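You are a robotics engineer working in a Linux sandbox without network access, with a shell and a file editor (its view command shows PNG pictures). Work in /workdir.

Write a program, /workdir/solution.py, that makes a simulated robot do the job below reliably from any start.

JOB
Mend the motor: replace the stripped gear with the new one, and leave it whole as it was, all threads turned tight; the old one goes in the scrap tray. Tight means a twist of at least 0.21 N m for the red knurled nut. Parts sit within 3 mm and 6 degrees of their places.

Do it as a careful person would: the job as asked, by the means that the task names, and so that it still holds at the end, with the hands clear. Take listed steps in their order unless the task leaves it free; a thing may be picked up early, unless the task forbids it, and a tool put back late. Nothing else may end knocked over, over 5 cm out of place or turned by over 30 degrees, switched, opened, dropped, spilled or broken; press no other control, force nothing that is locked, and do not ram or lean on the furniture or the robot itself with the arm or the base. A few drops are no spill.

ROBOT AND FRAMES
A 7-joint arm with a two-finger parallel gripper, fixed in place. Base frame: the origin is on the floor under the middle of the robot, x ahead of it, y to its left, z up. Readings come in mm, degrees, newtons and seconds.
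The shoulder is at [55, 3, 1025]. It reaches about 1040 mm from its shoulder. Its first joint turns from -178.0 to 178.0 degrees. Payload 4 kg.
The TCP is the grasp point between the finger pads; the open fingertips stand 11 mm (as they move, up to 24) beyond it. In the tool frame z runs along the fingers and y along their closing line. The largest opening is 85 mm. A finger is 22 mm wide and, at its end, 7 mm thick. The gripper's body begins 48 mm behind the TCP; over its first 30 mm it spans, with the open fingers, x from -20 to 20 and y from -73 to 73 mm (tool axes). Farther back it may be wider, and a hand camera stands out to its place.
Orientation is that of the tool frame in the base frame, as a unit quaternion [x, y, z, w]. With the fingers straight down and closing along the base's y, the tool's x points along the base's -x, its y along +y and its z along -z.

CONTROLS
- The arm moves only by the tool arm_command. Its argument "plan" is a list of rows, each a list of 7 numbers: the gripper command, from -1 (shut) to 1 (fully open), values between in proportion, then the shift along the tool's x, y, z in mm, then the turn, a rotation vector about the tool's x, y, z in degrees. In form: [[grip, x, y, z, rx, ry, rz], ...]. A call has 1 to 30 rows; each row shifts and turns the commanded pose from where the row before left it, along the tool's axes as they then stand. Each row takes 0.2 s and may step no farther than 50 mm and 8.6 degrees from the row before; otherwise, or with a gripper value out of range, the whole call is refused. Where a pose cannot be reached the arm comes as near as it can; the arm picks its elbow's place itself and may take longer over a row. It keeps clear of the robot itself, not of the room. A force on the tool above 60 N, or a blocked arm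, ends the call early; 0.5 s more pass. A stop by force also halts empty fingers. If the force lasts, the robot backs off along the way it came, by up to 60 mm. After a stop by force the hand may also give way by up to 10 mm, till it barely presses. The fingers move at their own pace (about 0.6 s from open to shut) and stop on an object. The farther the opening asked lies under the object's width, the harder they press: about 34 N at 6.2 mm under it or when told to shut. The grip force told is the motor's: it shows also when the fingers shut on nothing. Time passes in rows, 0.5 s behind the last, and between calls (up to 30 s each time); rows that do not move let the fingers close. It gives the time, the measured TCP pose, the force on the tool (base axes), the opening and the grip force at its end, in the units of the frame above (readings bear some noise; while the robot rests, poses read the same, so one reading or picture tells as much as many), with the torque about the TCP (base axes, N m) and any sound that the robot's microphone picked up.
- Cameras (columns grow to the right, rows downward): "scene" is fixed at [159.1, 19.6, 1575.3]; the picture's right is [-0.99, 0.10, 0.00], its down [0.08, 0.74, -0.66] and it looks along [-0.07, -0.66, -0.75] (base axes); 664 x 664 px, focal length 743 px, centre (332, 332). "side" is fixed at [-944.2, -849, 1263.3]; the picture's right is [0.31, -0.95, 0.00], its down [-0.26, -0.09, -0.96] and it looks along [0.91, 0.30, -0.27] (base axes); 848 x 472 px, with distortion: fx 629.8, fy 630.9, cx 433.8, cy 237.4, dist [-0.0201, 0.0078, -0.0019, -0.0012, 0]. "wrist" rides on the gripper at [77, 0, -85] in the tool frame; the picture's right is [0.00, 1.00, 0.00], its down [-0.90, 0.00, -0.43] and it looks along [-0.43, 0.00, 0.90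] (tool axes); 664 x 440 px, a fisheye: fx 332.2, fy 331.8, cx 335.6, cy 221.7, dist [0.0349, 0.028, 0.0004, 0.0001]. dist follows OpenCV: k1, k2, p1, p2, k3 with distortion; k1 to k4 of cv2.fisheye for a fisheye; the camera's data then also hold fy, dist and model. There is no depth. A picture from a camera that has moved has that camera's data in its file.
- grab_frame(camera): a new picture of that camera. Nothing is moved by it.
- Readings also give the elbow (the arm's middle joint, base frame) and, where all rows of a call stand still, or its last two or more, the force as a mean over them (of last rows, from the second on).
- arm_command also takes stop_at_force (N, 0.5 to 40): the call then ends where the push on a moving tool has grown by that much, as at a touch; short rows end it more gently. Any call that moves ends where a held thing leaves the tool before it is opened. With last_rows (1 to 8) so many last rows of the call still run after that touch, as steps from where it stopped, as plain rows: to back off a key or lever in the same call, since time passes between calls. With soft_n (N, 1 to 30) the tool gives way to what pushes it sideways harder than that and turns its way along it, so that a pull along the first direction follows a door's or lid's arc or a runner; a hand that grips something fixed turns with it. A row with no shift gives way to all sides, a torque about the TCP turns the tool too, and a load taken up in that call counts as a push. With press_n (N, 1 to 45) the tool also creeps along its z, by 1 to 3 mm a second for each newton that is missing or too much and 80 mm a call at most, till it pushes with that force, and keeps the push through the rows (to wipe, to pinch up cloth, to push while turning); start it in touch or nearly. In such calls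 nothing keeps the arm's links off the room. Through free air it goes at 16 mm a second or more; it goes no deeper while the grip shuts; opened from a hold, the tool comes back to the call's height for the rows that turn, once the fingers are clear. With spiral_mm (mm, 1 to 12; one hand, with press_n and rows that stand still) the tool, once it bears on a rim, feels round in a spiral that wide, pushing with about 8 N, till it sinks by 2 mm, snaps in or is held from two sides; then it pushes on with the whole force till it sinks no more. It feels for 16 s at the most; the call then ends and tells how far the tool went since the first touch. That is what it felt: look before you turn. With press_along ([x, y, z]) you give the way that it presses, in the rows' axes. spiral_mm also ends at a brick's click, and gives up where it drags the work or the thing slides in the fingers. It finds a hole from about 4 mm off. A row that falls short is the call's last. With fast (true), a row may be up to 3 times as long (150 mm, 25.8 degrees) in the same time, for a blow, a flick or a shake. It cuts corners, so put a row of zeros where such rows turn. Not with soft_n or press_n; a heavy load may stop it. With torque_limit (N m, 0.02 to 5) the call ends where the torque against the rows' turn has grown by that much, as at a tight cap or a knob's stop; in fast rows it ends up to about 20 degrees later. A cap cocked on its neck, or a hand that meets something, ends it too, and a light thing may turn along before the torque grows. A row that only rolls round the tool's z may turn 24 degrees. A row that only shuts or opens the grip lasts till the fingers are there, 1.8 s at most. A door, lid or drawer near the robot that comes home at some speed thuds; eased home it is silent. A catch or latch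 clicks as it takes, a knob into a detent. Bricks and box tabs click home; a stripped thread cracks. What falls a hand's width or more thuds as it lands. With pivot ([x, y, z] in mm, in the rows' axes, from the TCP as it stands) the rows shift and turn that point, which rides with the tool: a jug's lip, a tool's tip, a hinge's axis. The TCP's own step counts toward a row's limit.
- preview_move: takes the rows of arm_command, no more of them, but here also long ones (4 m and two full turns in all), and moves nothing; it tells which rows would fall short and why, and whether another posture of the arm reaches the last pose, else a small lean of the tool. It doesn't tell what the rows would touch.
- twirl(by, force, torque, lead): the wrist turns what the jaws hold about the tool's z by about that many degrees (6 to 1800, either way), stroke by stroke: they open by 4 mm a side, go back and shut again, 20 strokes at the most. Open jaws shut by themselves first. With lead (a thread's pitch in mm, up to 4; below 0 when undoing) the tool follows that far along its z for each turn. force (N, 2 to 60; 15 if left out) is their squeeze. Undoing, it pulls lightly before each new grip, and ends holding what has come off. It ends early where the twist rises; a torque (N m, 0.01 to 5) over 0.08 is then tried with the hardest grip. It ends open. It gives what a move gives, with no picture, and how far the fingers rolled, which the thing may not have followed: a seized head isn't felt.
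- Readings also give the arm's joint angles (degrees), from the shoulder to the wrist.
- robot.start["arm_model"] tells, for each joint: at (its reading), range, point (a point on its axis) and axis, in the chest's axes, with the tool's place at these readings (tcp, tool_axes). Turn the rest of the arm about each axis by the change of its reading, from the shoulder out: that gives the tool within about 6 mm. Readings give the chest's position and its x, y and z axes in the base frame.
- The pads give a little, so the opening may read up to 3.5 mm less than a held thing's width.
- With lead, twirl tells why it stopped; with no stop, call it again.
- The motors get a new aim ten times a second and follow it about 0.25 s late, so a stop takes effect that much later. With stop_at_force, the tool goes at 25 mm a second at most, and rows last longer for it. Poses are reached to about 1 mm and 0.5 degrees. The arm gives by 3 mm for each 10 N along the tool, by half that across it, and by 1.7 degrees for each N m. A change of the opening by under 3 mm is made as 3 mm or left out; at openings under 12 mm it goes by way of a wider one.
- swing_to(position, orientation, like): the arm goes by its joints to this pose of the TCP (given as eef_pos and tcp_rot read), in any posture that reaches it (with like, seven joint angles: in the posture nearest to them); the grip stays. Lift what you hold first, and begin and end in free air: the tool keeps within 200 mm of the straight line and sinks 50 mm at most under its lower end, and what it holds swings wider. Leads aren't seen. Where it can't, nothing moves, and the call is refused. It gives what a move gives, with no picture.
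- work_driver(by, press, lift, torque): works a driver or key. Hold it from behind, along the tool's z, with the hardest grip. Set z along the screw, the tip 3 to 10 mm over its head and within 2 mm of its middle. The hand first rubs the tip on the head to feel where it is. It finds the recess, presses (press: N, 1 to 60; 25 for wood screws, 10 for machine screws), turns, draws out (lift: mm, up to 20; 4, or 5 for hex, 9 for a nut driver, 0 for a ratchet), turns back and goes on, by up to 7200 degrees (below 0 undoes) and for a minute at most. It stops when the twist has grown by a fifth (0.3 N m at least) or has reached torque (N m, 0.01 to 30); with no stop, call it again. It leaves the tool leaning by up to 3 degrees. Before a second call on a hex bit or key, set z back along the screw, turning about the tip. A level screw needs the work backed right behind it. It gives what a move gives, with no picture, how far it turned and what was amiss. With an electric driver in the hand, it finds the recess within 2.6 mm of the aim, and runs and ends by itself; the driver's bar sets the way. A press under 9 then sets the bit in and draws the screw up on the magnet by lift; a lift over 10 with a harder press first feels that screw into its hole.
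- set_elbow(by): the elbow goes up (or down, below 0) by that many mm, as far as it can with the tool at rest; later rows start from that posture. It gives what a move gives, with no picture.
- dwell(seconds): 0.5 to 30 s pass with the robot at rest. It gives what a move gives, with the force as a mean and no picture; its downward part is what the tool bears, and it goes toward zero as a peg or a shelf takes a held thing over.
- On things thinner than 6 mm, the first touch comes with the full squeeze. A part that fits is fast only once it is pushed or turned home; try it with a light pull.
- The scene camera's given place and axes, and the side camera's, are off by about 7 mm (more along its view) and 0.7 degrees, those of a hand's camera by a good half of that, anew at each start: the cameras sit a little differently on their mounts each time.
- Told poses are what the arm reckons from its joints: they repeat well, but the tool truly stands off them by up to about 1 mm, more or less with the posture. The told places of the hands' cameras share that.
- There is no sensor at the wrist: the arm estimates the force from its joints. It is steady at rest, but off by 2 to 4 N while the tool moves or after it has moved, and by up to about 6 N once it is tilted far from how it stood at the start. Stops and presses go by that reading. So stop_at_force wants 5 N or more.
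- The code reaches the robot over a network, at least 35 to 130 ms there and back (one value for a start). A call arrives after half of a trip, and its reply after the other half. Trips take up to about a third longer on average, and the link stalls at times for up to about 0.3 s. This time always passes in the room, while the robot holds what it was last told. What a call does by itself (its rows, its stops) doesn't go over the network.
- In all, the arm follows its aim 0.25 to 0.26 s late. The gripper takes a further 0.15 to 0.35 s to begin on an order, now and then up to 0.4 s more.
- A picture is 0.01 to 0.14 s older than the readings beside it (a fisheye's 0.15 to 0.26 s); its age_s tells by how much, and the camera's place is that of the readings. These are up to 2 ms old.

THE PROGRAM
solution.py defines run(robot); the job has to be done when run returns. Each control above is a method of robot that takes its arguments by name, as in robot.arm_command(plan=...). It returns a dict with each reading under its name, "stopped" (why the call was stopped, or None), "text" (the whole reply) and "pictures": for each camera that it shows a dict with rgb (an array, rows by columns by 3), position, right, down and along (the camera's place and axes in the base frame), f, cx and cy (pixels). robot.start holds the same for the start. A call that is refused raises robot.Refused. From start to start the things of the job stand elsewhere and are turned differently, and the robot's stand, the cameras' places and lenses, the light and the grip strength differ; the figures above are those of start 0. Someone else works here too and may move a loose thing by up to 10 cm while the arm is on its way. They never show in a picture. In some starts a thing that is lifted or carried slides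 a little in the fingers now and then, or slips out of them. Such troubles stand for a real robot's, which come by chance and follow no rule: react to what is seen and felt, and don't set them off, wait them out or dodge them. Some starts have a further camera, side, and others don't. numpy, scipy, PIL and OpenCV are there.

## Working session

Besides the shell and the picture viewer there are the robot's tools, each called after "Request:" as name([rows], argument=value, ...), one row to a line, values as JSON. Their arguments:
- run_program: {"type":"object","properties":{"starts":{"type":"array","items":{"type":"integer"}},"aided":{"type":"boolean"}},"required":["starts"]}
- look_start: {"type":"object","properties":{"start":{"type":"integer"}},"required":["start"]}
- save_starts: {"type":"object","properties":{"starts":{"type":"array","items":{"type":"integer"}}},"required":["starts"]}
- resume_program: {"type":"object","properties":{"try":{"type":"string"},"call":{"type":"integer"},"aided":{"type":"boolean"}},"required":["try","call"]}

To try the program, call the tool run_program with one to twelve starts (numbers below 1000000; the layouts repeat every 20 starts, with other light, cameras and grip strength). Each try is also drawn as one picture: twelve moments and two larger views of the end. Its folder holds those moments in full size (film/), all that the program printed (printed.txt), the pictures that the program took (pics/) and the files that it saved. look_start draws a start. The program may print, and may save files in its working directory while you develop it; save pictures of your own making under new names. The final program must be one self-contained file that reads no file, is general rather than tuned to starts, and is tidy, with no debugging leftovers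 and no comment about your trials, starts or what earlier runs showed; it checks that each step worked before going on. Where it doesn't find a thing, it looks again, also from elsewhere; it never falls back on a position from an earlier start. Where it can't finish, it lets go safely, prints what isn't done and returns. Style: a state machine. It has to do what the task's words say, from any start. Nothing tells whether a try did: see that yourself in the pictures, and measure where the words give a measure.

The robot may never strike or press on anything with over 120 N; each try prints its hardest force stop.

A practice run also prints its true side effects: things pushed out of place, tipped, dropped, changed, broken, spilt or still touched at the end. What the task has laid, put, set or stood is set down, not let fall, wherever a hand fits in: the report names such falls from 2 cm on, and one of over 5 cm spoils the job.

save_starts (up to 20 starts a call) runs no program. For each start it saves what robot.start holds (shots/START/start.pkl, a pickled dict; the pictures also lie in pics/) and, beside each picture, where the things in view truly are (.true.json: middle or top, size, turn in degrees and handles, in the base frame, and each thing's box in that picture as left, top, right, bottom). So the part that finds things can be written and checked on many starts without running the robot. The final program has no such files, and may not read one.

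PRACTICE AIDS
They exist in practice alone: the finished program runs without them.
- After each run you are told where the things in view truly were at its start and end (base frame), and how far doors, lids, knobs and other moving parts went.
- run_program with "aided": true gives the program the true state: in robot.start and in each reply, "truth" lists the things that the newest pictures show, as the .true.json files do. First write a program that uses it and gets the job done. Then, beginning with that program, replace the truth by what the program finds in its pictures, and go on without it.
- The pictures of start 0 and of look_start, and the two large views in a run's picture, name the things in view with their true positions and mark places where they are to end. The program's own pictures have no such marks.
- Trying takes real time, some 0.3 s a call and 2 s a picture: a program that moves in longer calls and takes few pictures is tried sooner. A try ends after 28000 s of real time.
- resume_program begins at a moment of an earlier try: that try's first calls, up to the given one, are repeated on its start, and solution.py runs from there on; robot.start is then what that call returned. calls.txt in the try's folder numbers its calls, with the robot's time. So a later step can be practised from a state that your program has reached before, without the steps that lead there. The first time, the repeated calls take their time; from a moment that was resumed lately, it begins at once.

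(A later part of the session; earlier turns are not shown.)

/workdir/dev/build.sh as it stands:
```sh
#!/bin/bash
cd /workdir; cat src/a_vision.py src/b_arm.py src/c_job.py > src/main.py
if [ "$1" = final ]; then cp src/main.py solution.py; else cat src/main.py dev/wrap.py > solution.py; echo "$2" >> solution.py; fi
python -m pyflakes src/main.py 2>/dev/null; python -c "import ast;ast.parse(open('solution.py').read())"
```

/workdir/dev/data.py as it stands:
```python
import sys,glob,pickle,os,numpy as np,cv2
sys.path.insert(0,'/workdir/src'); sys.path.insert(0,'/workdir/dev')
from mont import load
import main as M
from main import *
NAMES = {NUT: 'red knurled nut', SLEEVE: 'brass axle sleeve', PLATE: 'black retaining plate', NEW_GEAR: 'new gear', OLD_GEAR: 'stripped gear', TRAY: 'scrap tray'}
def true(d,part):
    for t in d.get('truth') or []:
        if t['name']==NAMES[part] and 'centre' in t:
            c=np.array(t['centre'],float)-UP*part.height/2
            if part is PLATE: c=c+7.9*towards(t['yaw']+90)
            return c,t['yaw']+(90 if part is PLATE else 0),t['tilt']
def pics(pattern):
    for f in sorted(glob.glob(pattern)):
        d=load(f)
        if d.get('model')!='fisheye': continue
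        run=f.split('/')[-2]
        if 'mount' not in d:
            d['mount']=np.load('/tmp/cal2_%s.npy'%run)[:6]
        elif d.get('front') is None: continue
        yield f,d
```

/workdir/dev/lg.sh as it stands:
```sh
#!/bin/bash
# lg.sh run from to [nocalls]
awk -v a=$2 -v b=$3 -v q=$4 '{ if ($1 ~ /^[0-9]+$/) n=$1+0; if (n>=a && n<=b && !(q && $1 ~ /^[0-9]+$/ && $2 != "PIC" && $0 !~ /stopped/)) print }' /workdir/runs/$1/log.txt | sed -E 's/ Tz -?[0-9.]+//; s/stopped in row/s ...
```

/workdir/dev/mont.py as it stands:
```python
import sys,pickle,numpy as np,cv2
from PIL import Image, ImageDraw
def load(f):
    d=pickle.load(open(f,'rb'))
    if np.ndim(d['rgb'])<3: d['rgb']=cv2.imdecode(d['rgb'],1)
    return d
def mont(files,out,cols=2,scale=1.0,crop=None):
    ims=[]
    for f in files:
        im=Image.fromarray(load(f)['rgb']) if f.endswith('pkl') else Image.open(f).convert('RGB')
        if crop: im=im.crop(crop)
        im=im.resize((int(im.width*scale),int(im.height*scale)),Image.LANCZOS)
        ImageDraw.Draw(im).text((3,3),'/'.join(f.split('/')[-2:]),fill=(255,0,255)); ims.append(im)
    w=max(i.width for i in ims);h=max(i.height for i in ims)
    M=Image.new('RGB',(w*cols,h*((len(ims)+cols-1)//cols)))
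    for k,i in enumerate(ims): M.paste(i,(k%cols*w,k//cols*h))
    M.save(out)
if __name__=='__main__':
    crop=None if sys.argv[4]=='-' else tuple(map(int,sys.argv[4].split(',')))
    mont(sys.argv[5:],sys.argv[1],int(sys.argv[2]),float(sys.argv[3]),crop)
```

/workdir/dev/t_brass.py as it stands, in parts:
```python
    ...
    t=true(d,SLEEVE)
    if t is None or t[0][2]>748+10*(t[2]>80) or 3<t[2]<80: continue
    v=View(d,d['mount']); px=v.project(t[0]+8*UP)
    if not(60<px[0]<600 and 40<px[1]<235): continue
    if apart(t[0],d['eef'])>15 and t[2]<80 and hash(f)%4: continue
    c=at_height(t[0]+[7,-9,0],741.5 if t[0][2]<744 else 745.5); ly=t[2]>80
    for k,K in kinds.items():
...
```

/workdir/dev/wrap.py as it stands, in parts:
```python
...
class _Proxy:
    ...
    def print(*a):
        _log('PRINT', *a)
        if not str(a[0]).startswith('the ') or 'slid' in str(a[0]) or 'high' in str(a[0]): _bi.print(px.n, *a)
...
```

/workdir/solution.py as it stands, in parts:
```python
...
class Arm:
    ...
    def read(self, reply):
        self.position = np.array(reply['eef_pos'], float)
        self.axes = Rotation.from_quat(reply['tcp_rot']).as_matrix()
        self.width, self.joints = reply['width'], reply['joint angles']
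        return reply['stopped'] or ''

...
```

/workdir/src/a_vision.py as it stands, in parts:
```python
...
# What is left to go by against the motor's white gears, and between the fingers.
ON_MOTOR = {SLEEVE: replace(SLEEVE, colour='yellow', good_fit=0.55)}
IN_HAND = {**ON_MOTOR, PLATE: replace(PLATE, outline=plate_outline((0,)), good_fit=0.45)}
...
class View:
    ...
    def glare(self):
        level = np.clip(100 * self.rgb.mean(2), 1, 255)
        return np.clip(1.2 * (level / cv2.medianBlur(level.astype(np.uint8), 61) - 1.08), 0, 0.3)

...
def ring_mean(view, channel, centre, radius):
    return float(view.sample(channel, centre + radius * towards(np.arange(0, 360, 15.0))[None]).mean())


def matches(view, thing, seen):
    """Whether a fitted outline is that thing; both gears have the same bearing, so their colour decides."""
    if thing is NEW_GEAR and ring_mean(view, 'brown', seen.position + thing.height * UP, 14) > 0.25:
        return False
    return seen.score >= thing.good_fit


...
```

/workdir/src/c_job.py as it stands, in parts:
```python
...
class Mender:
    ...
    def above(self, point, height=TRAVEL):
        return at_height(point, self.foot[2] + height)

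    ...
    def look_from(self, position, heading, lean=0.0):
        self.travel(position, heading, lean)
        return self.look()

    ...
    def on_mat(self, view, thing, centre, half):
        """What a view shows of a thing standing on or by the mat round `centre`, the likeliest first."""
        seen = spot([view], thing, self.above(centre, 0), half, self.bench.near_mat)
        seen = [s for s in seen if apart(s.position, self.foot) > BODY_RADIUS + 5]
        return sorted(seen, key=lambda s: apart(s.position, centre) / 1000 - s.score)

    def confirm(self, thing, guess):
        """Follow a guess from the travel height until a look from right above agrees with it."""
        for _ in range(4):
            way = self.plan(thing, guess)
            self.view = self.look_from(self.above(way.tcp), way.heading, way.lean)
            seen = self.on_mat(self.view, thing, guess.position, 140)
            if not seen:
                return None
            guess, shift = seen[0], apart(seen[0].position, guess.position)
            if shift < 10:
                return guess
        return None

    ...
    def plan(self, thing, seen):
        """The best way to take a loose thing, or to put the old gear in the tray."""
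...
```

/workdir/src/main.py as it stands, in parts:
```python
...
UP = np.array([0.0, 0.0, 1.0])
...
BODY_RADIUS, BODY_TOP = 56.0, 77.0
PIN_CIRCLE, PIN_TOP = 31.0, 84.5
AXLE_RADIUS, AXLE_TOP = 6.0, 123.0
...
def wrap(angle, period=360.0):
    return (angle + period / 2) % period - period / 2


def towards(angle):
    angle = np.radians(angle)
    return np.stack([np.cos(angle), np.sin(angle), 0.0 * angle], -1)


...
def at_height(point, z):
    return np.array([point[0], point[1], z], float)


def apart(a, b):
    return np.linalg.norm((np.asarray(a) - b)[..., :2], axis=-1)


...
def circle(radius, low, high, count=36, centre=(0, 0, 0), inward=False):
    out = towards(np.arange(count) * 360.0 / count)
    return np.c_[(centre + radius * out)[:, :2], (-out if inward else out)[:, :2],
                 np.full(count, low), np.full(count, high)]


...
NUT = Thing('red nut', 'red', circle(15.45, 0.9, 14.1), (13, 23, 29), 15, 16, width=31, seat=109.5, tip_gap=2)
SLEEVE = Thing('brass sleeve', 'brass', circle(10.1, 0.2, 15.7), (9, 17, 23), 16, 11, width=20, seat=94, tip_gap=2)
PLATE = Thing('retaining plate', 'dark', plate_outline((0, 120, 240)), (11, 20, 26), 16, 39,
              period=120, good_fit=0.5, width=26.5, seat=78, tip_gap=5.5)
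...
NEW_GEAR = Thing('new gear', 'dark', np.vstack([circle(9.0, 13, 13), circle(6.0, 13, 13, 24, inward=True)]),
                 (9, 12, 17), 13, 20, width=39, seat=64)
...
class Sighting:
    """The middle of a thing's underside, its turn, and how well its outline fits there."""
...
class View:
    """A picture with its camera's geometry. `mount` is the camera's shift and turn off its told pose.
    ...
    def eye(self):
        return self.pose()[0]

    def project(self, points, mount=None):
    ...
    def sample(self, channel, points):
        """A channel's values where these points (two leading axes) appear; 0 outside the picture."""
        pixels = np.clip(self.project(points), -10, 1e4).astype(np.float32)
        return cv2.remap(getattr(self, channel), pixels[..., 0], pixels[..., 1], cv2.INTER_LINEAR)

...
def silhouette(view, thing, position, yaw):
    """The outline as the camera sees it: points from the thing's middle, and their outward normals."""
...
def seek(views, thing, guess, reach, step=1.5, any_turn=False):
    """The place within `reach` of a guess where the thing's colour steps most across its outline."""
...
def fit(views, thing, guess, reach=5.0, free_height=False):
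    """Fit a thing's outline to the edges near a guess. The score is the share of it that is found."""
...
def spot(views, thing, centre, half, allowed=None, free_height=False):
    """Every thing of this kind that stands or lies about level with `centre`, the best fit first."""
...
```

```bash
cd /workdir; cat > /tmp/d.py <<'E'
import sys; sys.path.insert(0,'/workdir/dev')
from data import *
ims=[]
for f in ('016_start42/p211','017_start55/p133','015_start17/p142','016_start43/p206','017_start43/p143','017_start53/p220'):
    d=load(f'/workdir/runs/{f}.pkl'); view=View(d,d['mount']); foot=d['foot']; front=d['front']
    seat=Sighting(foot+PLATE.seat*UP,front)
    c=view.project(seat.position+8*towards(front)).astype(int); K=3.0
    x0,y0=c[0]-75,c[1]-75
    im=cv2.resize(np.clip(view.rgb[y0:y0+150,x0:x0+150]*170,0,255).astype(np.uint8),None,fx=K,fy=K,interpolation=cv2.INTER_CUBIC)
    pts,nr=silhouette(view,PLATE,seat.position,front)
    for p in view.project(seat.position+pts): cv2.circle(im,(int((p[0]-x0+.5)*K),int((p[1]-y0+.5)*K)),1,(0,255,0),-1)
    ims.append(im)
cv2.imwrite('/tmp/pl.png',np.vstack([np.hstack(ims[:3]),np.hstack(ims[3:])])[...,::-1])
E
python /tmp/d.py
```

```text
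(no output)
```

View /tmp/pl.png

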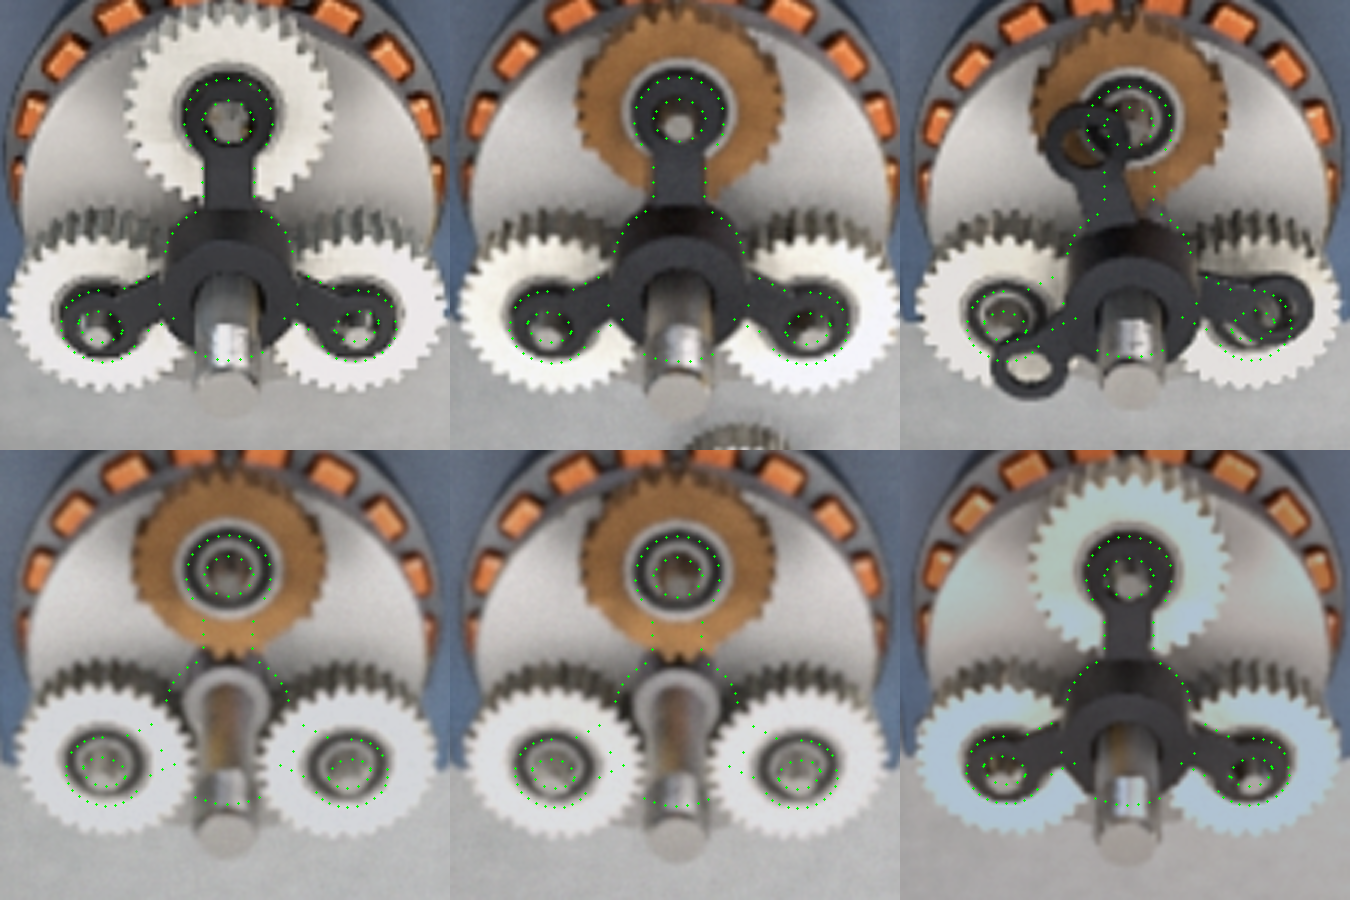

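```bash
cd /workdir; cat > dev/t_peg.py <<'E'
from data import *
o=PLATE.outline
near=np.min([np.linalg.norm(o[:,:2]-PIN_CIRCLE*towards(a)[:2],axis=1) for a in (0,120,240)],0)
shapes={'now':PLATE,'arms':replace(PLATE,outline=o[near>9]),'holes':replace(PLATE,outline=o[(near>9)|(near<5)])}
res={k:{True:[],False:[]} for k in shapes}
def armdark(view,seen):
    pts=seen.position+2.6*UP+np.array([r*towards(seen.yaw+np.array([0,120,240.])) for r in (16,18,20)])
    return float(view.sample('dark',pts).mean(0).min())
for f,d in pics('runs/0*/p*.pkl'):
    if d.get('foot') is None or not d.get('truth'): continue
    foot,front=d['foot'],d['front']
    if np.linalg.norm(d['eef']-(foot+30*towards(front)+173*UP))>4: continue
    view=View(d,d['mount'])
    t=true(d,PLATE); on=t is not None and apart(t[0],foot)<3
    s=true(d,SLEEVE); n=true(d,NUT)
    if on and any(x is not None and apart(x[0],foot)<3 for x in (s,n)): continue
    seat=Sighting(foot+PLATE.seat*UP,front)
    for k,shape in shapes.items():
        tries=[seek([view],shape,replace(seat,position=seat.position+z*UP),1.5,any_turn=True) for z in np.arange(0,AXLE_TOP-PLATE.seat+2,3.0)]
        seen=fit([view],shape,max(tries,key=lambda s:s.score),1.5)
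        ray, miss = (seen.position - view.eye), (seat.position - seen.position)[:2]
        on_line = seen.position + ray * (miss @ ray[:2]) / (ray[:2] @ ray[:2])
        r=(seen.score,armdark(view,seen),apart(on_line,seat.position),on_line[2]-(t[0][2] if on else seat.position[2]),wrap(seen.yaw-(t[1]+60 if on else front),120),f)
        res[k][on].append(r)
        if on and t[0][2]>seat.position[2]+2.5: print(k,np.round(r[:5],2),f,np.round(t[0]-seat.position,1),t[2])
np.set_printoptions(suppress=True)
for k in shapes:
    for on in (True,False):
        a=np.array([r[:5] for r in res[k][on]]); print(k,on,len(a)); print(np.percentile(a,[0,5,50,95,100],axis=0).round(2).T)
E
python dev/t_peg.py; sed -i 's/if t is None or t\[0\]\[2\]>748+10\*(t\[2\]>80) or 3<t\[2\]<80: continue/if t is None or t[0][2]>748+10*(80<t[2]<100) or 3<t[2]<80 or 100<t[2]<177: continue/; s/ly=t\[2\]>80/ly=80<t[2]<100/; s/and t\[2\]<80 and hash(f)%4/and not 80<t[2]<100 and int(f[-7:-4])%3/' dev/t_brass.py;  python dev/t_brass.py
```

```text
now [ 0.63  0.32  0.33 -2.31  0.51] runs/015_start17/p142.pkl [-0.4 -0.   7.4] 0
arms [ 4.100e-01  4.000e-02  3.000e-02 -2.290e+00  3.473e+01] runs/015_start17/p142.pkl [-0.4 -0.   7.4] 0
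holes [ 0.6   0.33  0.29 -2.28  0.76] runs/015_start17/p142.pkl [-0.4 -0.   7.4] 0
now True 139
[[ 0.44  0.47  0.55  0.62  0.63]
 [ 0.24  0.25  0.31  0.35  0.38]
 [ 0.    0.01  0.14  0.39  0.65]
 [-3.95 -3.5  -2.61 -1.69 -0.65]
 [-0.73 -0.36  0.11  0.65  1.25]]
now False 174
[[  0.21   0.24   0.39   0.44   0.47]
 [ -0.36  -0.34  -0.28  -0.03   0.08]
 [  0.     0.02   0.14   1.05   3.33]
 [ -4.7   -4.43  -3.53  25.87  41.7 ]
 [-59.89 -56.73  -0.19   0.83  59.91]]
arms True 139
[[  0.38   0.44   0.62   0.74   0.77]
 [ -0.35  -0.19   0.3    0.35   0.38]
 [  0.     0.02   0.19   0.48   0.68]
 [ -3.22  -2.81  -1.67  -0.68   0.19]
 [-59.92 -59.53   0.01   0.86  59.87]]
arms False 174
[[  0.18   0.25   0.33   0.41   0.46]
 [ -0.35  -0.27  -0.07   0.18   0.23]
 [  0.     0.09   1.76   3.11   5.2 ]
 [ -6.39  -2.37   0.51  43.82  46.7 ]
 [-59.9  -58.77  17.58  58.89  59.99]]
holes True 139
[[  0.23   0.32   0.44   0.53   0.6 ]
 [ -0.28  -0.16   0.31   0.35   0.4 ]
 [  0.     0.02   0.19   0.49   0.79]
 [ -2.96  -2.46  -1.02   2.68   4.06]
 [-60.   -59.45   0.02   1.29  59.72]]
holes False 174
[[  0.16   0.24   0.35   0.41   0.47]
 [ -0.38  -0.36  -0.23  -0.     0.16]
 [  0.     0.03   0.23   2.1    3.74]
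 [ -2.2   -1.93  -0.38  28.34  48.01]
 [-59.95 -59.5   -0.2   58.34  59.92]]
now upright far 142 miss 4 score [0.   0.81 0.89 0.92] wrong wins 0 err [1.  2.1 3.9] false 1 0.75
now upright close 36 miss 0 score [0.92 0.94 0.97 1.  ] wrong wins 0 err [0.9 1.7 2.2] false 0 0.0
now lying 26 miss 0 score [0.91 0.93 0.98 0.98] wrong wins 0 err [2.3 5.5 5.8] false 0 0.0
x2 upright far 142 miss 2 score [0.77 0.81 0.94 0.97] wrong wins 0 err [1.  2.1 3.1] false 1 0.75
x2 upright close 36 miss 0 score [0.88 0.91 0.94 0.97] wrong wins 0 err [0.8 1.7 2.4] false 0 0.0
x2 lying 26 miss 16 score [0. 0. 0. 0.] wrong wins 0 err [2.5 5.7 5.8] false 0 0.0
both upright far 142 miss 1 score [0.8  0.83 0.94 1.  ] wrong wins 0 err [1.  2.  2.9] false 0 0.0
both upright close 36 miss 1 score [0.62 0.91 0.94 0.97] wrong wins 0 err [0.8 1.7 2.4] false 0 0.0
both lying 26 miss 16 score [0. 0. 0. 0.] wrong wins 0 err [2.5 5.7 5.8] false 0 0.0
tanh upright far 142 miss 1 score [0.77 0.81 0.92 0.97] wrong wins 0 err [1.  2.1 2.9] false 1 0.75
tanh upright close 36 miss 0 score [0.88 0.89 0.97 1.  ] wrong wins 0 err [0.8 1.7 2.3] false 0 0.0
tanh lying 26 miss 16 score [0. 0. 0. 0.] wrong wins 0 err [2.5 5.7 5.9] false 0 0.0
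```

```bash
cd /workdir; cat > dev/t_expo.py <<'E'
from data import *
class V4(View):
    @cached_property
    def brass(self): return np.maximum(0.3*np.tanh(self.yellow/0.15),self.glare)
# exposure of the mat in all runs
lev={}
for f,d in pics('runs/01[4-7]*/p*.pkl'):
    if int(f[-7:-4])%5: continue
    rgb=np.asarray(d['rgb'],np.float32)+1; top,low=rgb.max(2),rgb.min(2)
    grey=(top-low<0.22*top)&(top>0.5*np.percentile(top,85))
    lev.setdefault(f.split('/')[1],[]).append(np.median(top[grey]))
print(sorted((int(np.median(v)),int(max(v)),k[4:]) for k,v in lev.items()))
res={}
for f,d in pics('runs/01[67]*/p*.pkl'):
  for thing in (SLEEVE,NUT,NEW_GEAR,PLATE):
    t=true(d,thing)
    if t is None or t[0][2]>748 or 3<t[2]<177 or apart(t[0],d['eef'])>15 or d['width']<thing.width+5: continue
    rgb=np.asarray(d['rgb'],np.float32)+1; top,low=rgb.max(2),rgb.min(2)
    m=np.median(top[(top-low<0.22*top)&(top>0.5*np.percentile(top,85))])
    c=at_height(t[0]+[3,-4,0],741.5)
    for target in (0,235,245):
        e=dict(d); 
        if target: e['rgb']=np.clip(rgb*max(1,target/m),0,255)
        for k,K in (('now',View),('tanh',V4))[:1+(thing is SLEEVE)]:
            s=[x for x in spot([K(e,d['mount'])],thing,c,60) if apart(x.position,t[0])<6 and not x.lying]
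            res.setdefault((thing.name,k,target,'far' if d['eef'][2]>880 else 'close'),[]).append(s[0].score if s else 0)
for k,v in sorted(res.items()): print(k,len(v),'miss',sum(x==0 for x in v),np.percentile(v,[5,25,50]).round(2))
E
python dev/t_expo.py
```

```text
[(153, 162, 'start47'), (170, 175, 'start12'), (172, 186, 'start45'), (173, 184, 'start48'), (174, 195, 'start16'), (177, 186, 'start17'), (177, 189, 'start40'), (177, 190, 'start55'), (178, 185, 'start51'), (178, 209, 'start42'), (179, 187, 'start18'), (182, 219, 'start41'), (184, 203, 'start52'), (186, 209, 'start14'), (188, 223, 'start11'), (189, 214, 'start54'), (190, 200, 'start49'), (190, 203, 'start59'), (190, 213, 'start15'), (190, 217, 'start41'), (193, 207, 'start44'), (194, 197, 'start50'), (194, 207, 'start56'), (195, 218, 'start46'), (196, 208, 'start13'), (202, 208, 'start58'), (205, 210, 'start43'), (206, 211, 'start57'), (209, 221, 'start43'), (215, 255, 'start53')]
('brass sleeve', 'now', 0, 'close') 24 miss 0 [0.97 0.97 1.  ]
('brass sleeve', 'now', 0, 'far') 48 miss 3 [0.26 0.83 0.89]
('brass sleeve', 'now', 235, 'close') 24 miss 0 [0.97 0.97 1.  ]
('brass sleeve', 'now', 235, 'far') 48 miss 23 [0.   0.   0.74]
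('brass sleeve', 'now', 245, 'close') 24 miss 0 [0.97 1.   1.  ]
('brass sleeve', 'now', 245, 'far') 48 miss 29 [0. 0. 0.]
('brass sleeve', 'tanh', 0, 'close') 24 miss 0 [0.97 1.   1.  ]
('brass sleeve', 'tanh', 0, 'far') 48 miss 3 [0.29 0.94 0.97]
('brass sleeve', 'tanh', 235, 'close') 24 miss 0 [0.97 0.99 1.  ]
('brass sleeve', 'tanh', 235, 'far') 48 miss 14 [0.   0.   0.97]
('brass sleeve', 'tanh', 245, 'close') 24 miss 0 [0.97 0.97 1.  ]
('brass sleeve', 'tanh', 245, 'far') 48 miss 13 [0.   0.   0.83]
('new gear', 'now', 0, 'close') 33 miss 0 [1. 1. 1.]
('new gear', 'now', 0, 'far') 34 miss 0 [1. 1. 1.]
('new gear', 'now', 235, 'close') 33 miss 0 [1. 1. 1.]
('new gear', 'now', 235, 'far') 34 miss 0 [1. 1. 1.]
('new gear', 'now', 245, 'close') 33 miss 0 [1. 1. 1.]
('new gear', 'now', 245, 'far') 34 miss 0 [1. 1. 1.]
('red nut', 'now', 0, 'close') 26 miss 0 [0.94 0.94 0.97]
('red nut', 'now', 0, 'far') 48 miss 0 [0.87 0.94 0.94]
('red nut', 'now', 235, 'close') 26 miss 0 [0.86 0.92 0.94]
('red nut', 'now', 235, 'far') 48 miss 0 [0.78 0.85 0.92]
('red nut', 'now', 245, 'close') 26 miss 0 [0.78 0.87 0.94]
('red nut', 'now', 245, 'far') 48 miss 2 [0.72 0.78 0.83]
('retaining plate', 'now', 0, 'close') 23 miss 0 [0.94 0.94 0.96]
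('retaining plate', 'now', 0, 'far') 46 miss 0 [0.94 0.95 0.96]
('retaining plate', 'now', 235, 'close') 23 miss 0 [0.93 0.95 0.96]
('retaining plate', 'now', 235, 'far') 46 miss 0 [0.94 0.95 0.97]
('retaining plate', 'now', 245, 'close') 23 miss 0 [0.93 0.94 0.96]
('retaining plate', 'now', 245, 'far') 46 miss 0 [0.94 0.95 0.96]
```

```bash
cd /workdir; cat > dev/t_bore.py <<'E'
from data import *
shapes={r:replace(SLEEVE,outline=circle(r,16,16)) for r in (6.2,6.6,7.0)}
res={}
for f,d in pics('runs/01[67]*/p*.pkl'):
    t=true(d,SLEEVE)
    if t is None or t[0][2]>748 or 3<t[2]<177 or apart(t[0],d['eef'])>15 or d['width']<25 or d['eef'][2]<880: continue
    rgb=np.asarray(d['rgb'],np.float32)+1; top,low=rgb.max(2),rgb.min(2)
    m=np.median(top[(top-low<0.22*top)&(top>0.5*np.percentile(top,85))])
    c=at_height(t[0]+[3,-4,0],741.5)
    for target in (0,235,245):
        e=dict(d); 
        if target: e['rgb']=np.clip(rgb*max(1,target/m),0,255)
        v=View(e,d['mount'])
        a=[x for x in spot([v],SLEEVE,c,60) if apart(x.position,t[0])<6 and not x.lying]
        for k,sh in shapes.items():
            s=[x for x in spot([v],sh,c,60) if apart(x.position,t[0])<6]
            res.setdefault((k,target),[]).append((a[0].score if a else 0,s[0].score if s else 0,apart(s[0].position,t[0]) if s else np.nan))
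for k,v in sorted(res.items()):
    v=np.array(v); print(k,len(v),'miss now',(v[:,0]==0).sum(),'miss both',((v[:,0]==0)&(v[:,1]==0)).sum(),'bore scores where needed',np.percentile(v[v[:,0]==0,1],[0,25,50]).round(2),'err',np.nanpercentile(v[:,2],[50,100]).round(1))
# false positives over whole pictures
sh=shapes[6.6]; n=0; false=[]
for f,d in pics('runs/01[67]*/p*.pkl'):
    if int(f[-7:-4])%4: continue
    t=true(d,SLEEVE); v=View(d,d['mount']); n+=1
    for s in spot([v],sh,d['foot'],300):
        if apart(s.position,d['foot'])>BODY_RADIUS+5 and (t is None or apart(s.position,t[0])>8):
            who=[k.name for k in NAMES if true(d,k) and apart(true(d,k)[0],s.position)<15]
            false.append((round(s.score,2),f[5:],np.round(s.position-d['foot'])[:2].tolist(),who))
print(n,len(false)); [print(x) for x in sorted(false)[::-1][:25]]
E
python dev/t_bore.py
```

```text
(6.2, 0) 48 miss now 3 miss both 3 bore scores where needed [0. 0. 0.] err [nan nan]
(6.2, 235) 48 miss now 23 miss both 22 bore scores where needed [0. 0. 0.] err [1.3 1.3]
(6.2, 245) 48 miss now 29 miss both 21 bore scores where needed [0. 0. 0.] err [0.6 1.1]
(6.6, 0) 48 miss now 3 miss both 3 bore scores where needed [0. 0. 0.] err [nan nan]
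(6.6, 235) 48 miss now 23 miss both 22 bore scores where needed [0. 0. 0.] err [1.3 1.3]
(6.6, 245) 48 miss now 29 miss both 14 bore scores where needed [0.   0.   0.86] err [0.7 1.6]
(7.0, 0) 48 miss now 3 miss both 3 bore scores where needed [0. 0. 0.] err [nan nan]
(7.0, 235) 48 miss now 23 miss both 13 bore scores where needed [0. 0. 0.] err [0.7 1.3]
(7.0, 245) 48 miss now 29 miss both 6 bore scores where needed [0.   0.86 0.94] err [0.7 1.6]
221 12
(0.81, '016_start45/p144.pkl', [253.0, 42.0], [])
(0.78, '017_start55/p196.pkl', [270.0, 5.0], [])
(0.78, '017_start43/p244.pkl', [-42.0, -78.0], [])
(0.78, '016_start48/p256.pkl', [-61.0, 58.0], [])
(0.75, '017_start56/p120.pkl', [120.0, -256.0], [])
(0.75, '017_start55/p288.pkl', [-40.0, 139.0], ['brass sleeve'])
(0.75, '016_start49/p300.pkl', [-189.0, -50.0], [])
(0.72, '017_start53/p284.pkl', [28.0, 139.0], ['brass sleeve'])
(0.72, '017_start43/p140.pkl', [292.0, 62.0], [])
(0.72, '016_start51/p268.pkl', [-240.0, -146.0], [])
(0.72, '016_start51/p124.pkl', [22.0, -213.0], [])
(0.72, '016_start48/p220.pkl', [-68.0, -273.0], [])
numpy/lib/_nanfunctions_impl.py:1406: RuntimeWarning: All-NaN slice encountered
  return _nanquantile_unchecked(
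```

```bash
cd /workdir; cat > dev/t_angle.py <<'E'
from data import *
res=[]
for f,d in pics('runs/01[67]*/p*.pkl'):
    t=true(d,SLEEVE)
    if t is None or t[0][2]>748 or 3<t[2]<177 or d['eef'][2]<880: continue
    v=View(d,d['mount']); px=v.project(t[0]+8*UP)
    if not(60<px[0]<600 and 40<px[1]<235): continue
    rgb=np.asarray(d['rgb'],np.float32)+1; top,low=rgb.max(2),rgb.min(2)
    m=np.median(top[(top-low<0.22*top)&(top>0.5*np.percentile(top,85))])
    c=at_height(t[0]+[3,-4,0],741.5); e=dict(d); e['rgb']=np.clip(rgb*max(1,240/m),0,255)
    a=[x for x in spot([View(e,d['mount'])],SLEEVE,c,60) if apart(x.position,t[0])<6 and not x.lying]
    res.append((np.degrees(np.arctan2(apart(v.eye,t[0]),v.eye[2]-758)),a[0].score if a else 0))
r=np.array(res)
for lo,hi in ((0,12),(12,20),(20,25),(25,30),(30,40),(40,70)):
    m=(r[:,0]>=lo)&(r[:,0]<hi); print(lo,hi,m.sum(),'miss',(r[m,1]==0).sum())
E
python dev/t_angle.py
```

```text
0 12 7 miss 5
12 20 134 miss 68
20 25 25 miss 9
25 30 24 miss 9
30 40 31 miss 4
40 70 14 miss 1
```

```bash
cd /workdir; cp -r src versions/src_v4; cat dev/ed.py; python - <<'E'
import re
def sub(path, old, new):
    s=open(path).read(); assert s.count(old)==1,(path,old,s.count(old)); open(path,'w').write(s.replace(old,new))
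sub('src/a_vision.py',"ON_MOTOR = {SLEEVE: replace(SLEEVE, colour='yellow', good_fit=0.55)}",
    "ON_MOTOR = {SLEEVE: replace(SLEEVE, colour='yellow', good_fit=0.55), PLATE: replace(PLATE, good_fit=0.35)}")
sub('src/a_vision.py','''    """Whether a fitted outline is that thing; both gears have the same bearing, so their colour decides."""
    if thing is NEW_GEAR and ring_mean(view, 'brown', seen.position + thing.height * UP, 14) > 0.25:
        return False
''','''    """Whether a fitted outline is that thing. The gears' bearings look like each other and like the plate's eyes."""
    if thing is NEW_GEAR and ring_mean(view, 'brown', seen.position + thing.height * UP, 14) > 0.25:
        return False
    if thing is ON_MOTOR[PLATE]:
        arms = seen.position + 18 * towards(seen.yaw + np.array([[0, 120, 240]])) + 2.6 * UP
        if view.sample('dark', arms).min() < 0.16:
            return False
''')
sub('src/c_job.py','''        """Follow a guess from the travel height until a look from right above agrees with it."""
        for _ in range(4):
            way = self.plan(thing, guess)
            self.view = self.look_from(self.above(way.tcp), way.heading, way.lean)
            seen = self.on_mat(self.view, thing, guess.position, 140)
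            if not seen:
                return None
''','''        """Follow a guess until a look agrees with it: from right above, or from one side in case of glare."""
        for _ in range(4):
            way = self.plan(thing, guess)
            side = towards(way.heading + 90)
            for aside in (0, math.copysign(130, side @ (self.foot - guess.position))):
                self.view = self.look_from(self.above(way.tcp + aside * side), way.heading, way.lean)
                seen = self.on_mat(self.view, thing, guess.position, 140)
                if seen:
                    break
            if not seen:
                return None
''')
E
dev/build.sh final; awk 'length>120' solution.py
cat > dev/t_peg2.py <<'E'
from data import *
res={True:[],False:[]}; shape=ON_MOTOR[PLATE]
for f,d in pics('runs/0*/p*.pkl'):
    if d.get('foot') is None or not d.get('truth'): continue
    foot,front=d['foot'],d['front']
    if np.linalg.norm(d['eef']-(foot+30*towards(front)+173*UP))>4: continue
    t=true(d,PLATE); on=t is not None and apart(t[0],foot)<3
    if on and any(x is not None and apart(x[0],foot)<3 for x in (true(d,SLEEVE),true(d,NUT))): continue
    for gain in (1,1.2,0.75):
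        e=dict(d); e['rgb']=np.clip(d['rgb']*float(gain),0,255); view=View(e,d['mount'])
        seat=Sighting(foot+PLATE.seat*UP,front)
        tries=[seek([view],shape,replace(seat,position=seat.position+z*UP),1.5,any_turn=True) for z in np.arange(0,AXLE_TOP-PLATE.seat+2,3.0)]
        seen=fit([view],shape,max(tries,key=lambda s:s.score),1.5)
        arms = seen.position + 18 * towards(seen.yaw + np.array([[0, 120, 240]])) + 2.6 * UP
        res[on].append((matches(view,shape,seen),seen.score,view.sample('dark',arms).min()))
for on in res:
    a=np.array(res[on],float); print(on,len(a),'accepted',a[:,0].sum(),np.percentile(a[:,1:],[0,5,50,95,100],axis=0).round(2).T)
E
python dev/t_peg2.py
```

```text
s=path=None
def edit(p):
    global s, path
    path=p; s=open(p).read()
def rep(a,b):
    global s
    assert s.count(a)==1,(s.count(a),a)
    s=s.replace(a,b)
def between(a,b,new):
    global s
    i=s.index(a); j=s.index(b,i); s=s[:i]+new+s[j:]
def save(): open(path,'w').write(s)
True 417 accepted 417.0 [[0.42 0.46 0.55 0.62 0.66]
 [0.23 0.25 0.3  0.35 0.38]]
False 522 accepted 0.0 [[ 0.21  0.25  0.39  0.44  0.47]
 [-0.4  -0.37 -0.31 -0.08  0.1 ]]
```

```bash
cd /workdir; dev/build.sh dev "DROP = 0"
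```

```text
(no output)
```

Request:
run_program(starts=[53,42,46,43], aided=true)

```text
start 53: the program ran to its end; ended at 586 s after 350 calls; force stops 0; side effects: none; picture: runs/018_start53/film.png
truly, at the start (base frame, mm): new gear middle [129.0, -604.0, 748.0], turned 125.0 degrees; gear middle [241.0, -533.0, 812.0], turned -135.0 degrees; gear middle [279.0, -495.0, 812.0], turned -135.0 degrees; black retaining plate middle [244.0, -497.0, 828.0], turned -135.0 degrees; brass axle sleeve middle [250.0, -503.0, 844.0], turned -135.0 degrees; red knurled nut middle [250.0, -503.0, 859.0], turned -135.0 degrees; stripped gear middle [228.0, -481.0, 812.0], turned -135.0 degrees; scrap tray top [135.0, -438.0, 746.0], turned -122.0 degrees; scrap tray middle [135.0, -438.0, 756.0], turned -122.0 degrees; red rig lead middle [429.0, -204.0, 745.0]
truly, at the end (base frame, mm): new gear middle [228.0, -481.0, 812.0], turned 124.0 degrees; gear middle [241.0, -533.0, 812.0], turned -135.0 degrees; gear middle [279.0, -495.0, 812.0], turned -135.0 degrees; black retaining plate middle [244.0, -498.0, 828.0], turned -134.0 degrees; brass axle sleeve middle [250.0, -503.0, 844.0], turned -48.0 degrees; red knurled nut middle [250.0, -503.0, 859.0], turned 72.0 degrees; stripped gear middle [135.0, -438.0, 752.0], turned -123.0 degrees; scrap tray top [135.0, -438.0, 746.0], turned -122.0 degrees; scrap tray middle [135.0, -438.0, 756.0], turned -122.0 degrees; green driver board middle [26.0, -702.0, 761.0], turned -45.0 degrees; leaflet middle [444.0, -689.0, 875.0], turned -127.0 degrees; black interface board middle [-36.0, -764.0, 761.0], turned -45.0 degrees; board rest middle [-34.0, -766.0, 749.0], turned -135.0 degrees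; red rig lead middle [429.0, -204.0, 745.0]; red lead plug middle [494.0, -320.0, 748.0], turned -135.0 degrees
236 GRASP: the fingers missed the brass sleeve
350 The motor is mended: new gear in, nut tight, stripped gear in the scrap tray.

start 42: the program ran to its end; ended at 613 s after 375 calls; force stops 0; side effects: none; picture: runs/018_start42/film.png
truly, at the start (base frame, mm): new gear middle [340.0, -610.0, 748.0], turned -17.0 degrees; gear middle [241.0, -603.0, 812.0], turned -135.0 degrees; gear middle [279.0, -565.0, 812.0], turned -135.0 degrees; black retaining plate middle [244.0, -568.0, 828.0], turned -135.0 degrees; brass axle sleeve middle [249.0, -574.0, 844.0], turned -135.0 degrees; red knurled nut middle [249.0, -574.0, 859.0], turned -135.0 degrees; stripped gear middle [228.0, -552.0, 812.0], turned -135.0 degrees; scrap tray top [377.0, -475.0, 746.0], turned -135.0 degrees; scrap tray middle [377.0, -475.0, 756.0], turned -135.0 degrees; red rig lead middle [429.0, -275.0, 745.0]; red lead plug middle [494.0, -391.0, 748.0], turned -135.0 degrees; red lead plug middle [545.0, -340.0, 748.0], turned -135.0 degrees
truly, at the end (base frame, mm): new gear middle [228.0, -552.0, 812.0], turned 133.0 degrees; gear middle [241.0, -603.0, 812.0], turned -135.0 degrees; gear middle [279.0, -565.0, 812.0], turned -135.0 degrees; black retaining plate middle [244.0, -569.0, 828.0], turned -135.0 degrees; brass axle sleeve middle [250.0, -574.0, 844.0], turned -135.0 degrees; red knurled nut middle [249.0, -574.0, 859.0], turned 71.0 degrees; stripped gear middle [377.0, -473.0, 752.0], turned -135.0 degrees; scrap tray top [377.0, -475.0, 746.0], turned -135.0 degrees; scrap tray middle [377.0, -475.0, 756.0], turned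 -135.0 degrees; red lead plug middle [494.0, -391.0, 748.0], turned -135.0 degrees; red rig lead middle [429.0, -275.0, 745.0]; red lead plug middle [545.0, -340.0, 748.0], turned -135.0 degrees; leaflet middle [417.0, -741.0, 875.0], turned -136.0 degrees; yellow lead plug middle [589.0, -296.0, 748.0], turned -135.0 degrees; yellow rig lead middle [524.0, -179.0, 745.0]; yellow lead plug middle [640.0, -245.0, 748.0], turned -135.0 degrees
375 The motor is mended: new gear in, nut tight, stripped gear in the scrap tray.

start 46: the program ran to its end; ended at 580 s after 371 calls; force stops 0; side effects: none; picture: runs/018_start46/film.png
truly, at the start (base frame, mm): new gear middle [84.0, -670.0, 748.0], turned -49.0 degrees; gear middle [206.0, -639.0, 812.0], turned -135.0 degrees; gear middle [244.0, -601.0, 812.0], turned -135.0 degrees; black retaining plate middle [209.0, -603.0, 828.0], turned -135.0 degrees; brass axle sleeve middle [214.0, -609.0, 844.0], turned -135.0 degrees; red knurled nut middle [214.0, -609.0, 859.0], turned -135.0 degrees; stripped gear middle [192.0, -587.0, 812.0], turned -135.0 degrees; scrap tray top [342.0, -510.0, 746.0], turned -135.0 degrees; red rig lead middle [393.0, -310.0, 745.0]; scrap tray middle [342.0, -510.0, 756.0], turned -135.0 degrees
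truly, at the end (base frame, mm): new gear middle [193.0, -587.0, 812.0], turned -49.0 degrees; gear middle [206.0, -639.0, 812.0], turned -135.0 degrees; gear middle [244.0, -601.0, 812.0], turned -135.0 degrees; black retaining plate middle [209.0, -604.0, 828.0], turned -135.0 degrees; brass axle sleeve middle [214.0, -609.0, 844.0], turned -136.0 degrees; red knurled nut middle [214.0, -609.0, 859.0], turned 67.0 degrees; stripped gear middle [341.0, -510.0, 752.0], turned -136.0 degrees; scrap tray top [342.0, -510.0, 746.0], turned -135.0 degrees; scrap tray middle [342.0, -510.0, 756.0], turned -135.0 degrees; red lead plug middle [459.0, -426.0, 748.0], turned -135.0 degrees; leaflet middle [410.0, -766.0, 875.0], turned -128.0 degrees; red rig lead middle [393.0, -310.0, 745.0]; red lead plug middle [510.0, -375.0, 748.0], turned -135.0 degrees; yellow lead plug middle [554.0, -331.0, 748.0], turned -135.0 degrees; yellow rig lead middle [489.0, -214.0, 745.0]; yellow lead plug middle [605.0, -280.0, 748.0], turned -135.0 degrees
206 INSTALL: the retaining plate slipped out of the fingers
291 the red nut has slid in the fingers
371 The motor is mended: new gear in, nut tight, stripped gear in the scrap tray.

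start 43: the program ran to its end; ended at 578 s after 369 calls; force stops 0; side effects: none; picture: runs/018_start43/film.png
truly, at the start (base frame, mm): new gear middle [156.0, -637.0, 748.0], turned 69.0 degrees; gear middle [277.0, -568.0, 812.0], turned -135.0 degrees; gear middle [315.0, -530.0, 812.0], turned -135.0 degrees; black retaining plate middle [279.0, -533.0, 828.0], turned -135.0 degrees; brass axle sleeve middle [285.0, -538.0, 844.0], turned -135.0 degrees; red knurled nut middle [285.0, -538.0, 859.0], turned -135.0 degrees; stripped gear middle [263.0, -516.0, 812.0], turned -135.0 degrees; scrap tray top [124.0, -489.0, 746.0], turned 84.0 degrees; scrap tray middle [124.0, -489.0, 756.0], turned 84.0 degrees; red rig lead middle [464.0, -239.0, 745.0]; red lead plug middle [529.0, -356.0, 748.0], turned -135.0 degrees; red lead plug middle [580.0, -305.0, 748.0], turned -135.0 degrees
truly, at the end (base frame, mm): new gear middle [263.0, -516.0, 812.0], turned 24.0 degrees; gear middle [277.0, -568.0, 812.0], turned -135.0 degrees; gear middle [315.0, -530.0, 812.0], turned -135.0 degrees; black retaining plate middle [280.0, -533.0, 828.0], turned -135.0 degrees; brass axle sleeve middle [285.0, -538.0, 844.0], turned -134.0 degrees; red knurled nut middle [285.0, -538.0, 859.0], turned 76.0 degrees; stripped gear middle [124.0, -491.0, 752.0], turned -103.0 degrees; scrap tray top [124.0, -489.0, 746.0], turned 84.0 degrees; scrap tray middle [124.0, -489.0, 756.0], turned 84.0 degrees; green driver board middle [61.0, -738.0, 761.0], turned -45.0 degrees; black interface board middle [-1.0, -800.0, 761.0], turned -45.0 degrees; board rest middle [1.0, -802.0, 749.0], turned -135.0 degrees; leaflet middle [490.0, -727.0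, 875.0], turned -130.0 degrees
267 the red nut has slid in the fingers
289 the red nut has slid in the fingers
369 The motor is mended: new gear in, nut tight, stripped gear in the scrap tray.
```

```bash
cd /workdir; dev/lg.sh 018_start53 218 262; grep -H -E "> (on_peg|confirm).*-> None" runs/018*/log.txt | cut -c1-200; grep -E "^STATE" runs/018_start42/log.txt | cut -c1-80 | tr '\n' ';' | sed 's/STATE //g; s/cpu [0-9]*//g'
```

```text
   218 arm 1  340.0 [250.3, -502.9, 897.9] F [0.6, -0.4, -0.7] w 26.8 j 38 -27 66 -134  HELD [-0.7, -0.3, 28.9] y-135 t0
   219 arm 18 G 344.2 [249.4, -502.9, 848.2] F [0.8, 2.1, 5.0] w 26.8 j 36 -28 60 -133  HELD [-0.6, -0.2, 28.2] y-134 t0
   220 arm 1  345.9 [249.3, -502.9, 848.2] F [1.5, 0.4, 0.6] w 36.9 j 36 -28 60 -133  
   221 arm 2  346.9 [250.6, -503.2, 865.8] F [1.5, -1.2, -0.9] w 36.9 j 36 -28 62 -133  
STATE locate ('retaining plate', 'MOTOR') tries 1 cpu 10
   222 arm 2  348.1 [250.8, -503.1, 914.6] F [1.3, -0.8, 0.1] w 69.9 j 38 -26 68 -135  
   223 arm 1  348.9 [227.6, -482.3, 914.3] F [1.2, -1.6, 1.0] w 69.9 j 39 -25 65 -133  
   225 PIC wrist
 > on_peg (retaining plate) -> S([249.4, -503.5, 819.4] y136.0 s0.49) TRUE ([249.7, -503.5, 820.0], -134.0, 0)
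 > place_of (retaining plate, S([249.4, -503.5, 819.4] y136.0 s0.49)) -> Place.MOTOR TRUE ([249.7, -503.5, 820.0], -134.0, 0)
PRINT the retaining plate is on the motor
STATE locate ('brass sleeve', 'MOTOR') tries 0 cpu 10
 > plan (brass sleeve, S([288.5, -373.5, 741.4] y0.0 s0.97)) -> Way([288.5, -373.5, 767.7] h136 l0 c21) TRUE ([289.0, -373.0, 742.0], -135.0, 0)
   226 arm 3  352.4 [288.9, -374.4, 914.0] F [0.4, -0.4, -0.5] w 69.9 j 41 -22 58 -144  
   228 PIC wrist
 > confirm (brass sleeve, S([288.5, -373.5, 741.4] y0.0 s0.97)) -> S([289.0, -374.7, 741.4] y0.0 s0.86) TRUE ([289.0, -373.0, 742.0], -135.0, 0)
 > place_of (brass sleeve, S([289.0, -374.7, 741.4] y0.0 s0.86)) -> Place.MAT TRUE ([289.0, -373.0, 742.0], -135.0, 0)
STATE approach ('brass sleeve', 'MOTOR') tries 1 cpu 11
 > plan (brass sleeve, S([289.0, -374.7, 741.4] y0.0 s0.86)) -> Way([289.0, -374.7, 767.7] h136 l0 c21) TRUE ([289.0, -373.0, 742.0], -135.0, 0)
   229 arm 1  355.3 [289.3, -375.6, 913.4] F [1.3, 0.6, -0.7] w 34.1 j 41 -22 59 -144  
   230 arm 3  357.3 [289.8, -375.2, 822.3] F [1.9, -1.3, 0.3] w 34.1 j 35 -29 45 -139  
   232 PIC wrist
   233 arm 1  359.4 [288.6, -374.3, 792.3] F [0.9, -0.9, 0.9] w 34.1 j 33 -32 41 -136  
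STATE grasp ('brass sleeve', 'MOTOR') tries 1 cpu 11
   234 arm 5 G 361.1 [288.4, -374.5, 766.8] F [0.8, -0.3, 0.4] w 34.1 j 30 -35 38 -134  
   235 arm 1  361.9 [288.2, -373.6, 767.7] F [0.7, -0.7, -0.1] w 34.1 j 31 -35 37 -134  
   236 arm 1  363.3 [288.3, -373.7, 767.8] F [0.6, -0.7, -0.1] w 0.0 j 31 -35 37 -134  
PRINT GRASP: the fingers missed the brass sleeve
STATE recover ('brass sleeve', 'MOTOR') tries 2 cpu 11
   237 arm 1  364.8 [288.3, -373.7, 767.8] F [0.7, -0.7, -0.1] w 29.9 j 31 -35 37 -134  
   238 arm 8  367.1 [288.5, -373.5, 914.3] F [0.9, 0.1, -0.4] w 29.9 j 41 -22 58 -145  
STATE locate ('brass sleeve', 'MOTOR') tries 2 cpu 11
 > plan (brass sleeve, S([288.3, -373.7, 741.4] y0.0 s0.00)) -> Way([288.3, -373.7, 767.7] h136 l0 c21) TRUE ([324.0, -444.0, 742.0], -140.0, 0)
   239 arm 1  368.6 [288.6, -373.4, 914.3] F [0.8, 0.1, -0.4] w 69.9 j 41 -22 58 -145  
   241 PIC wrist
 > plan (brass sleeve, S([324.6, -444.7, 741.4] y-0.0 s1.00)) -> Way([324.6, -444.7, 767.7] h406 l0 c11) TRUE ([324.0, -444.0, 742.0], -140.0, 0)
   242 arm 30  376.8 [320.2, -436.0, 914.2] F [1.6, 0.2, 0.6] w 69.9 j -20 13 62 62  
   243 arm 4  378.2 [324.6, -444.1, 914.3] F [0.7, 0.0, -1.0] w 69.9 j -28 19 64 90  
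   245 PIC wrist
 > confirm (brass sleeve, S([288.3, -373.7, 741.4] y0.0 s0.00)) -> S([323.2, -444.8, 741.4] y0.0 s0.92) TRUE ([324.0, -444.0, 742.0], -140.0, 0)
 > place_of (brass sleeve, S([323.2, -444.8, 741.4] y0.0 s0.92)) -> Place.MAT TRUE ([324.0, -444.0, 742.0], -140.0, 0)
STATE approach ('brass sleeve', 'MOTOR') tries 3 cpu 11
 > plan (brass sleeve, S([323.2, -444.8, 741.4] y0.0 s0.92)) -> Way([323.2, -444.8, 767.7] h406 l0 c11) TRUE ([324.0, -444.0, 742.0], -140.0, 0)
   246 arm 1  381.1 [323.7, -444.4, 914.1] F [1.3, -0.6, 0.1] w 34.1 j -28 19 64 90  
   247 arm 3  382.3 [323.2, -444.7, 823.1] F [0.5, -0.3, 0.8] w 34.1 j -24 22 52 88  
   249 PIC wrist
   250 arm 1  384.5 [323.4, -443.8, 793.0] F [0.1, 0.1, 0.0] w 34.1 j -24 24 48 86  
STATE grasp ('brass sleeve', 'MOTOR') tries 3 cpu 11
   251 arm 6 G 386.3 [323.4, -444.2, 767.3] F [2.0, -1.4, 1.1] w 34.1 j -23 25 45 85  
   252 arm 1  387.1 [323.3, -444.4, 767.7] F [1.9, -1.5, 1.2] w 34.1 j -23 25 45 85  
   253 arm 1  388.6 [323.3, -444.5, 767.8] F [1.2, -0.7, 1.1] w 20.3 j -23 25 45 85  
   255 PIC wrist
 > see_in_hand (Grip([0.4, -0.0, 26.4] y0.0 d0.0 False)) -> Grip([0.7, -0.2, 26.4] y0.0 d2.9 True) 
STATE install ('brass sleeve', 'MOTOR') tries 3 cpu 11
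   256 arm 7  392.7 [323.8, -443.3, 899.5] F [0.8, -0.7, 0.2] w 20.3 j -27 19 62 90  HELD [0.4, -0.0, 25.5] y-140 t0
   257 arm 30  399.3 [258.5, -496.1, 899.4] F [1.4, 0.6, -0.9] w 20.3 j 34 -23 65 -106  HELD [0.5, 0.1, 26.4] y-18 t0
   258 arm 4  400.7 [249.3, -502.6, 900.0] F [1.3, -0.7, -0.4] w 20.3 j 41 -28 67 -133  HELD [0.6, 0.4, 26.0] y-49 t1
   260 PIC wrist
 > see_in_hand (Grip([0.7, -0.2, 26.4] y0.0 d2.9 True)) -> Grip([1.2, -0.5, 26.4] y0.0 d0.4 True) 
   261 arm 1  403.1 [250.7, -503.2, 899.4] F [1.1, -0.2, -0.4] w 20.3 j 41 -28 67 -134  HELD [0.6, -0.2, 25.4] y-50 t1
   262 arm 2 G 404.1 [251.0, -503.3, 894.8] F [0.7, 0.2, 0.5] w 20.3 j 41 -29 67 -133  HELD [0.2, 0.3, 25.8] y-50 t1
find_motor ('red nut', 'MAT') tries 0 ;survey ('red nut', 'MAT') tries 0 ;locate ('red nut', 'MAT') tries 0 ;approach ('red nut', 'MAT') tries 1 ;grasp ('red nut', 'MAT') tries 1 ;unscrew ('red nut', 'MAT') tries 1 ;park ('red nut', 'MAT') tries 1 ;locate ('red nut', 'MAT') tries 1 ;locate ('brass sleeve', 'MAT') tries 0 ;approach ('brass sleeve', 'MAT') tries 1 ;grasp ('brass sleeve', 'MAT') tries 1 ;park ('brass sleeve', 'MAT') tries 1 ;locate ('brass sleeve', 'MAT') tries 1 ;locate ('retaining plate', 'MAT') tries 0 ;approach ('retaining plate', 'MAT') tries 1 ;grasp ('retaining plate', 'MAT') tries 1 ;park ('retaining plate', 'MAT') tries 1 ;locate ('retaining plate', 'MAT') tries 1 ;locate ('stripped gear', 'TRAY') tries 0 ;approach ('stripped gear', 'TRAY') tries 1 ;grasp ('stripped gear', 'TRAY') tries 1 ;scrap ('stripped gear', 'TRAY') tries 1 ;locate ('stripped gear', 'TRAY') tries 1 ;locate ('new gear', 'MOTOR') tries 0 ;approach ('new gear', 'MOTOR') tries 1 ;grasp ('new gear', 'MOTOR') tries 1 ;park ('new gear', 'MOTOR') tries 1 ;locate ('new gear', 'MOTOR') tries 1 ;approach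 ('new gear', 'MOTOR') tries 2 ;grasp ('new gear', 'MOTOR') tries 2 ;install ('new gear', 'MOTOR') tries 2 ;locate ('new gear', 'MOTOR') tries 2 ;locate ('retaining plate', 'MOTOR') tries 0 ;approach ('retaining plate', 'MOTOR') tries 1 ;approach ('retaining plate', 'MOTOR') tries 2 ;grasp ('retaining plate', 'MOTOR') tries 2 ;park ('retaining plate', 'MOTOR') tries 2 ;locate ('retaining plate', 'MOTOR') tries 2 ;approach ('retaining plate', 'MOTOR') tries 3 ;grasp ('retaining plate', 'MOTOR') tries 3 ;install ('retaining plate', 'MOTOR') tries 3 ;locate ('retaining plate', 'MOTOR') tries 3 ;locate ('brass sleeve', 'MOTOR') tries 0 ;approach ('brass sleeve', 'MOTOR') tries 1 ;grasp ('brass sleeve', 'MOTOR') tries 1 ;install ('brass sleeve', 'MOTOR') tries 1 ;locate ('brass sleeve', 'MOTOR') tries 1 ;locate ('red nut', 'MOTOR') tries 0 ;approach ('red nut', 'MOTOR') tries 1 ;grasp ('red nut', 'MOTOR') tries 1 ;install ('red nut', 'MOTOR') tries 1 ;screw ('red nut', 'MOTOR') tries 1 ;tighten ('red nut', 'MOTOR') tries 1 ;locate ('red nut', 'MOTOR') tries 1 ;locate ('stripped gear', 'TRAY') tries 0 ;
```

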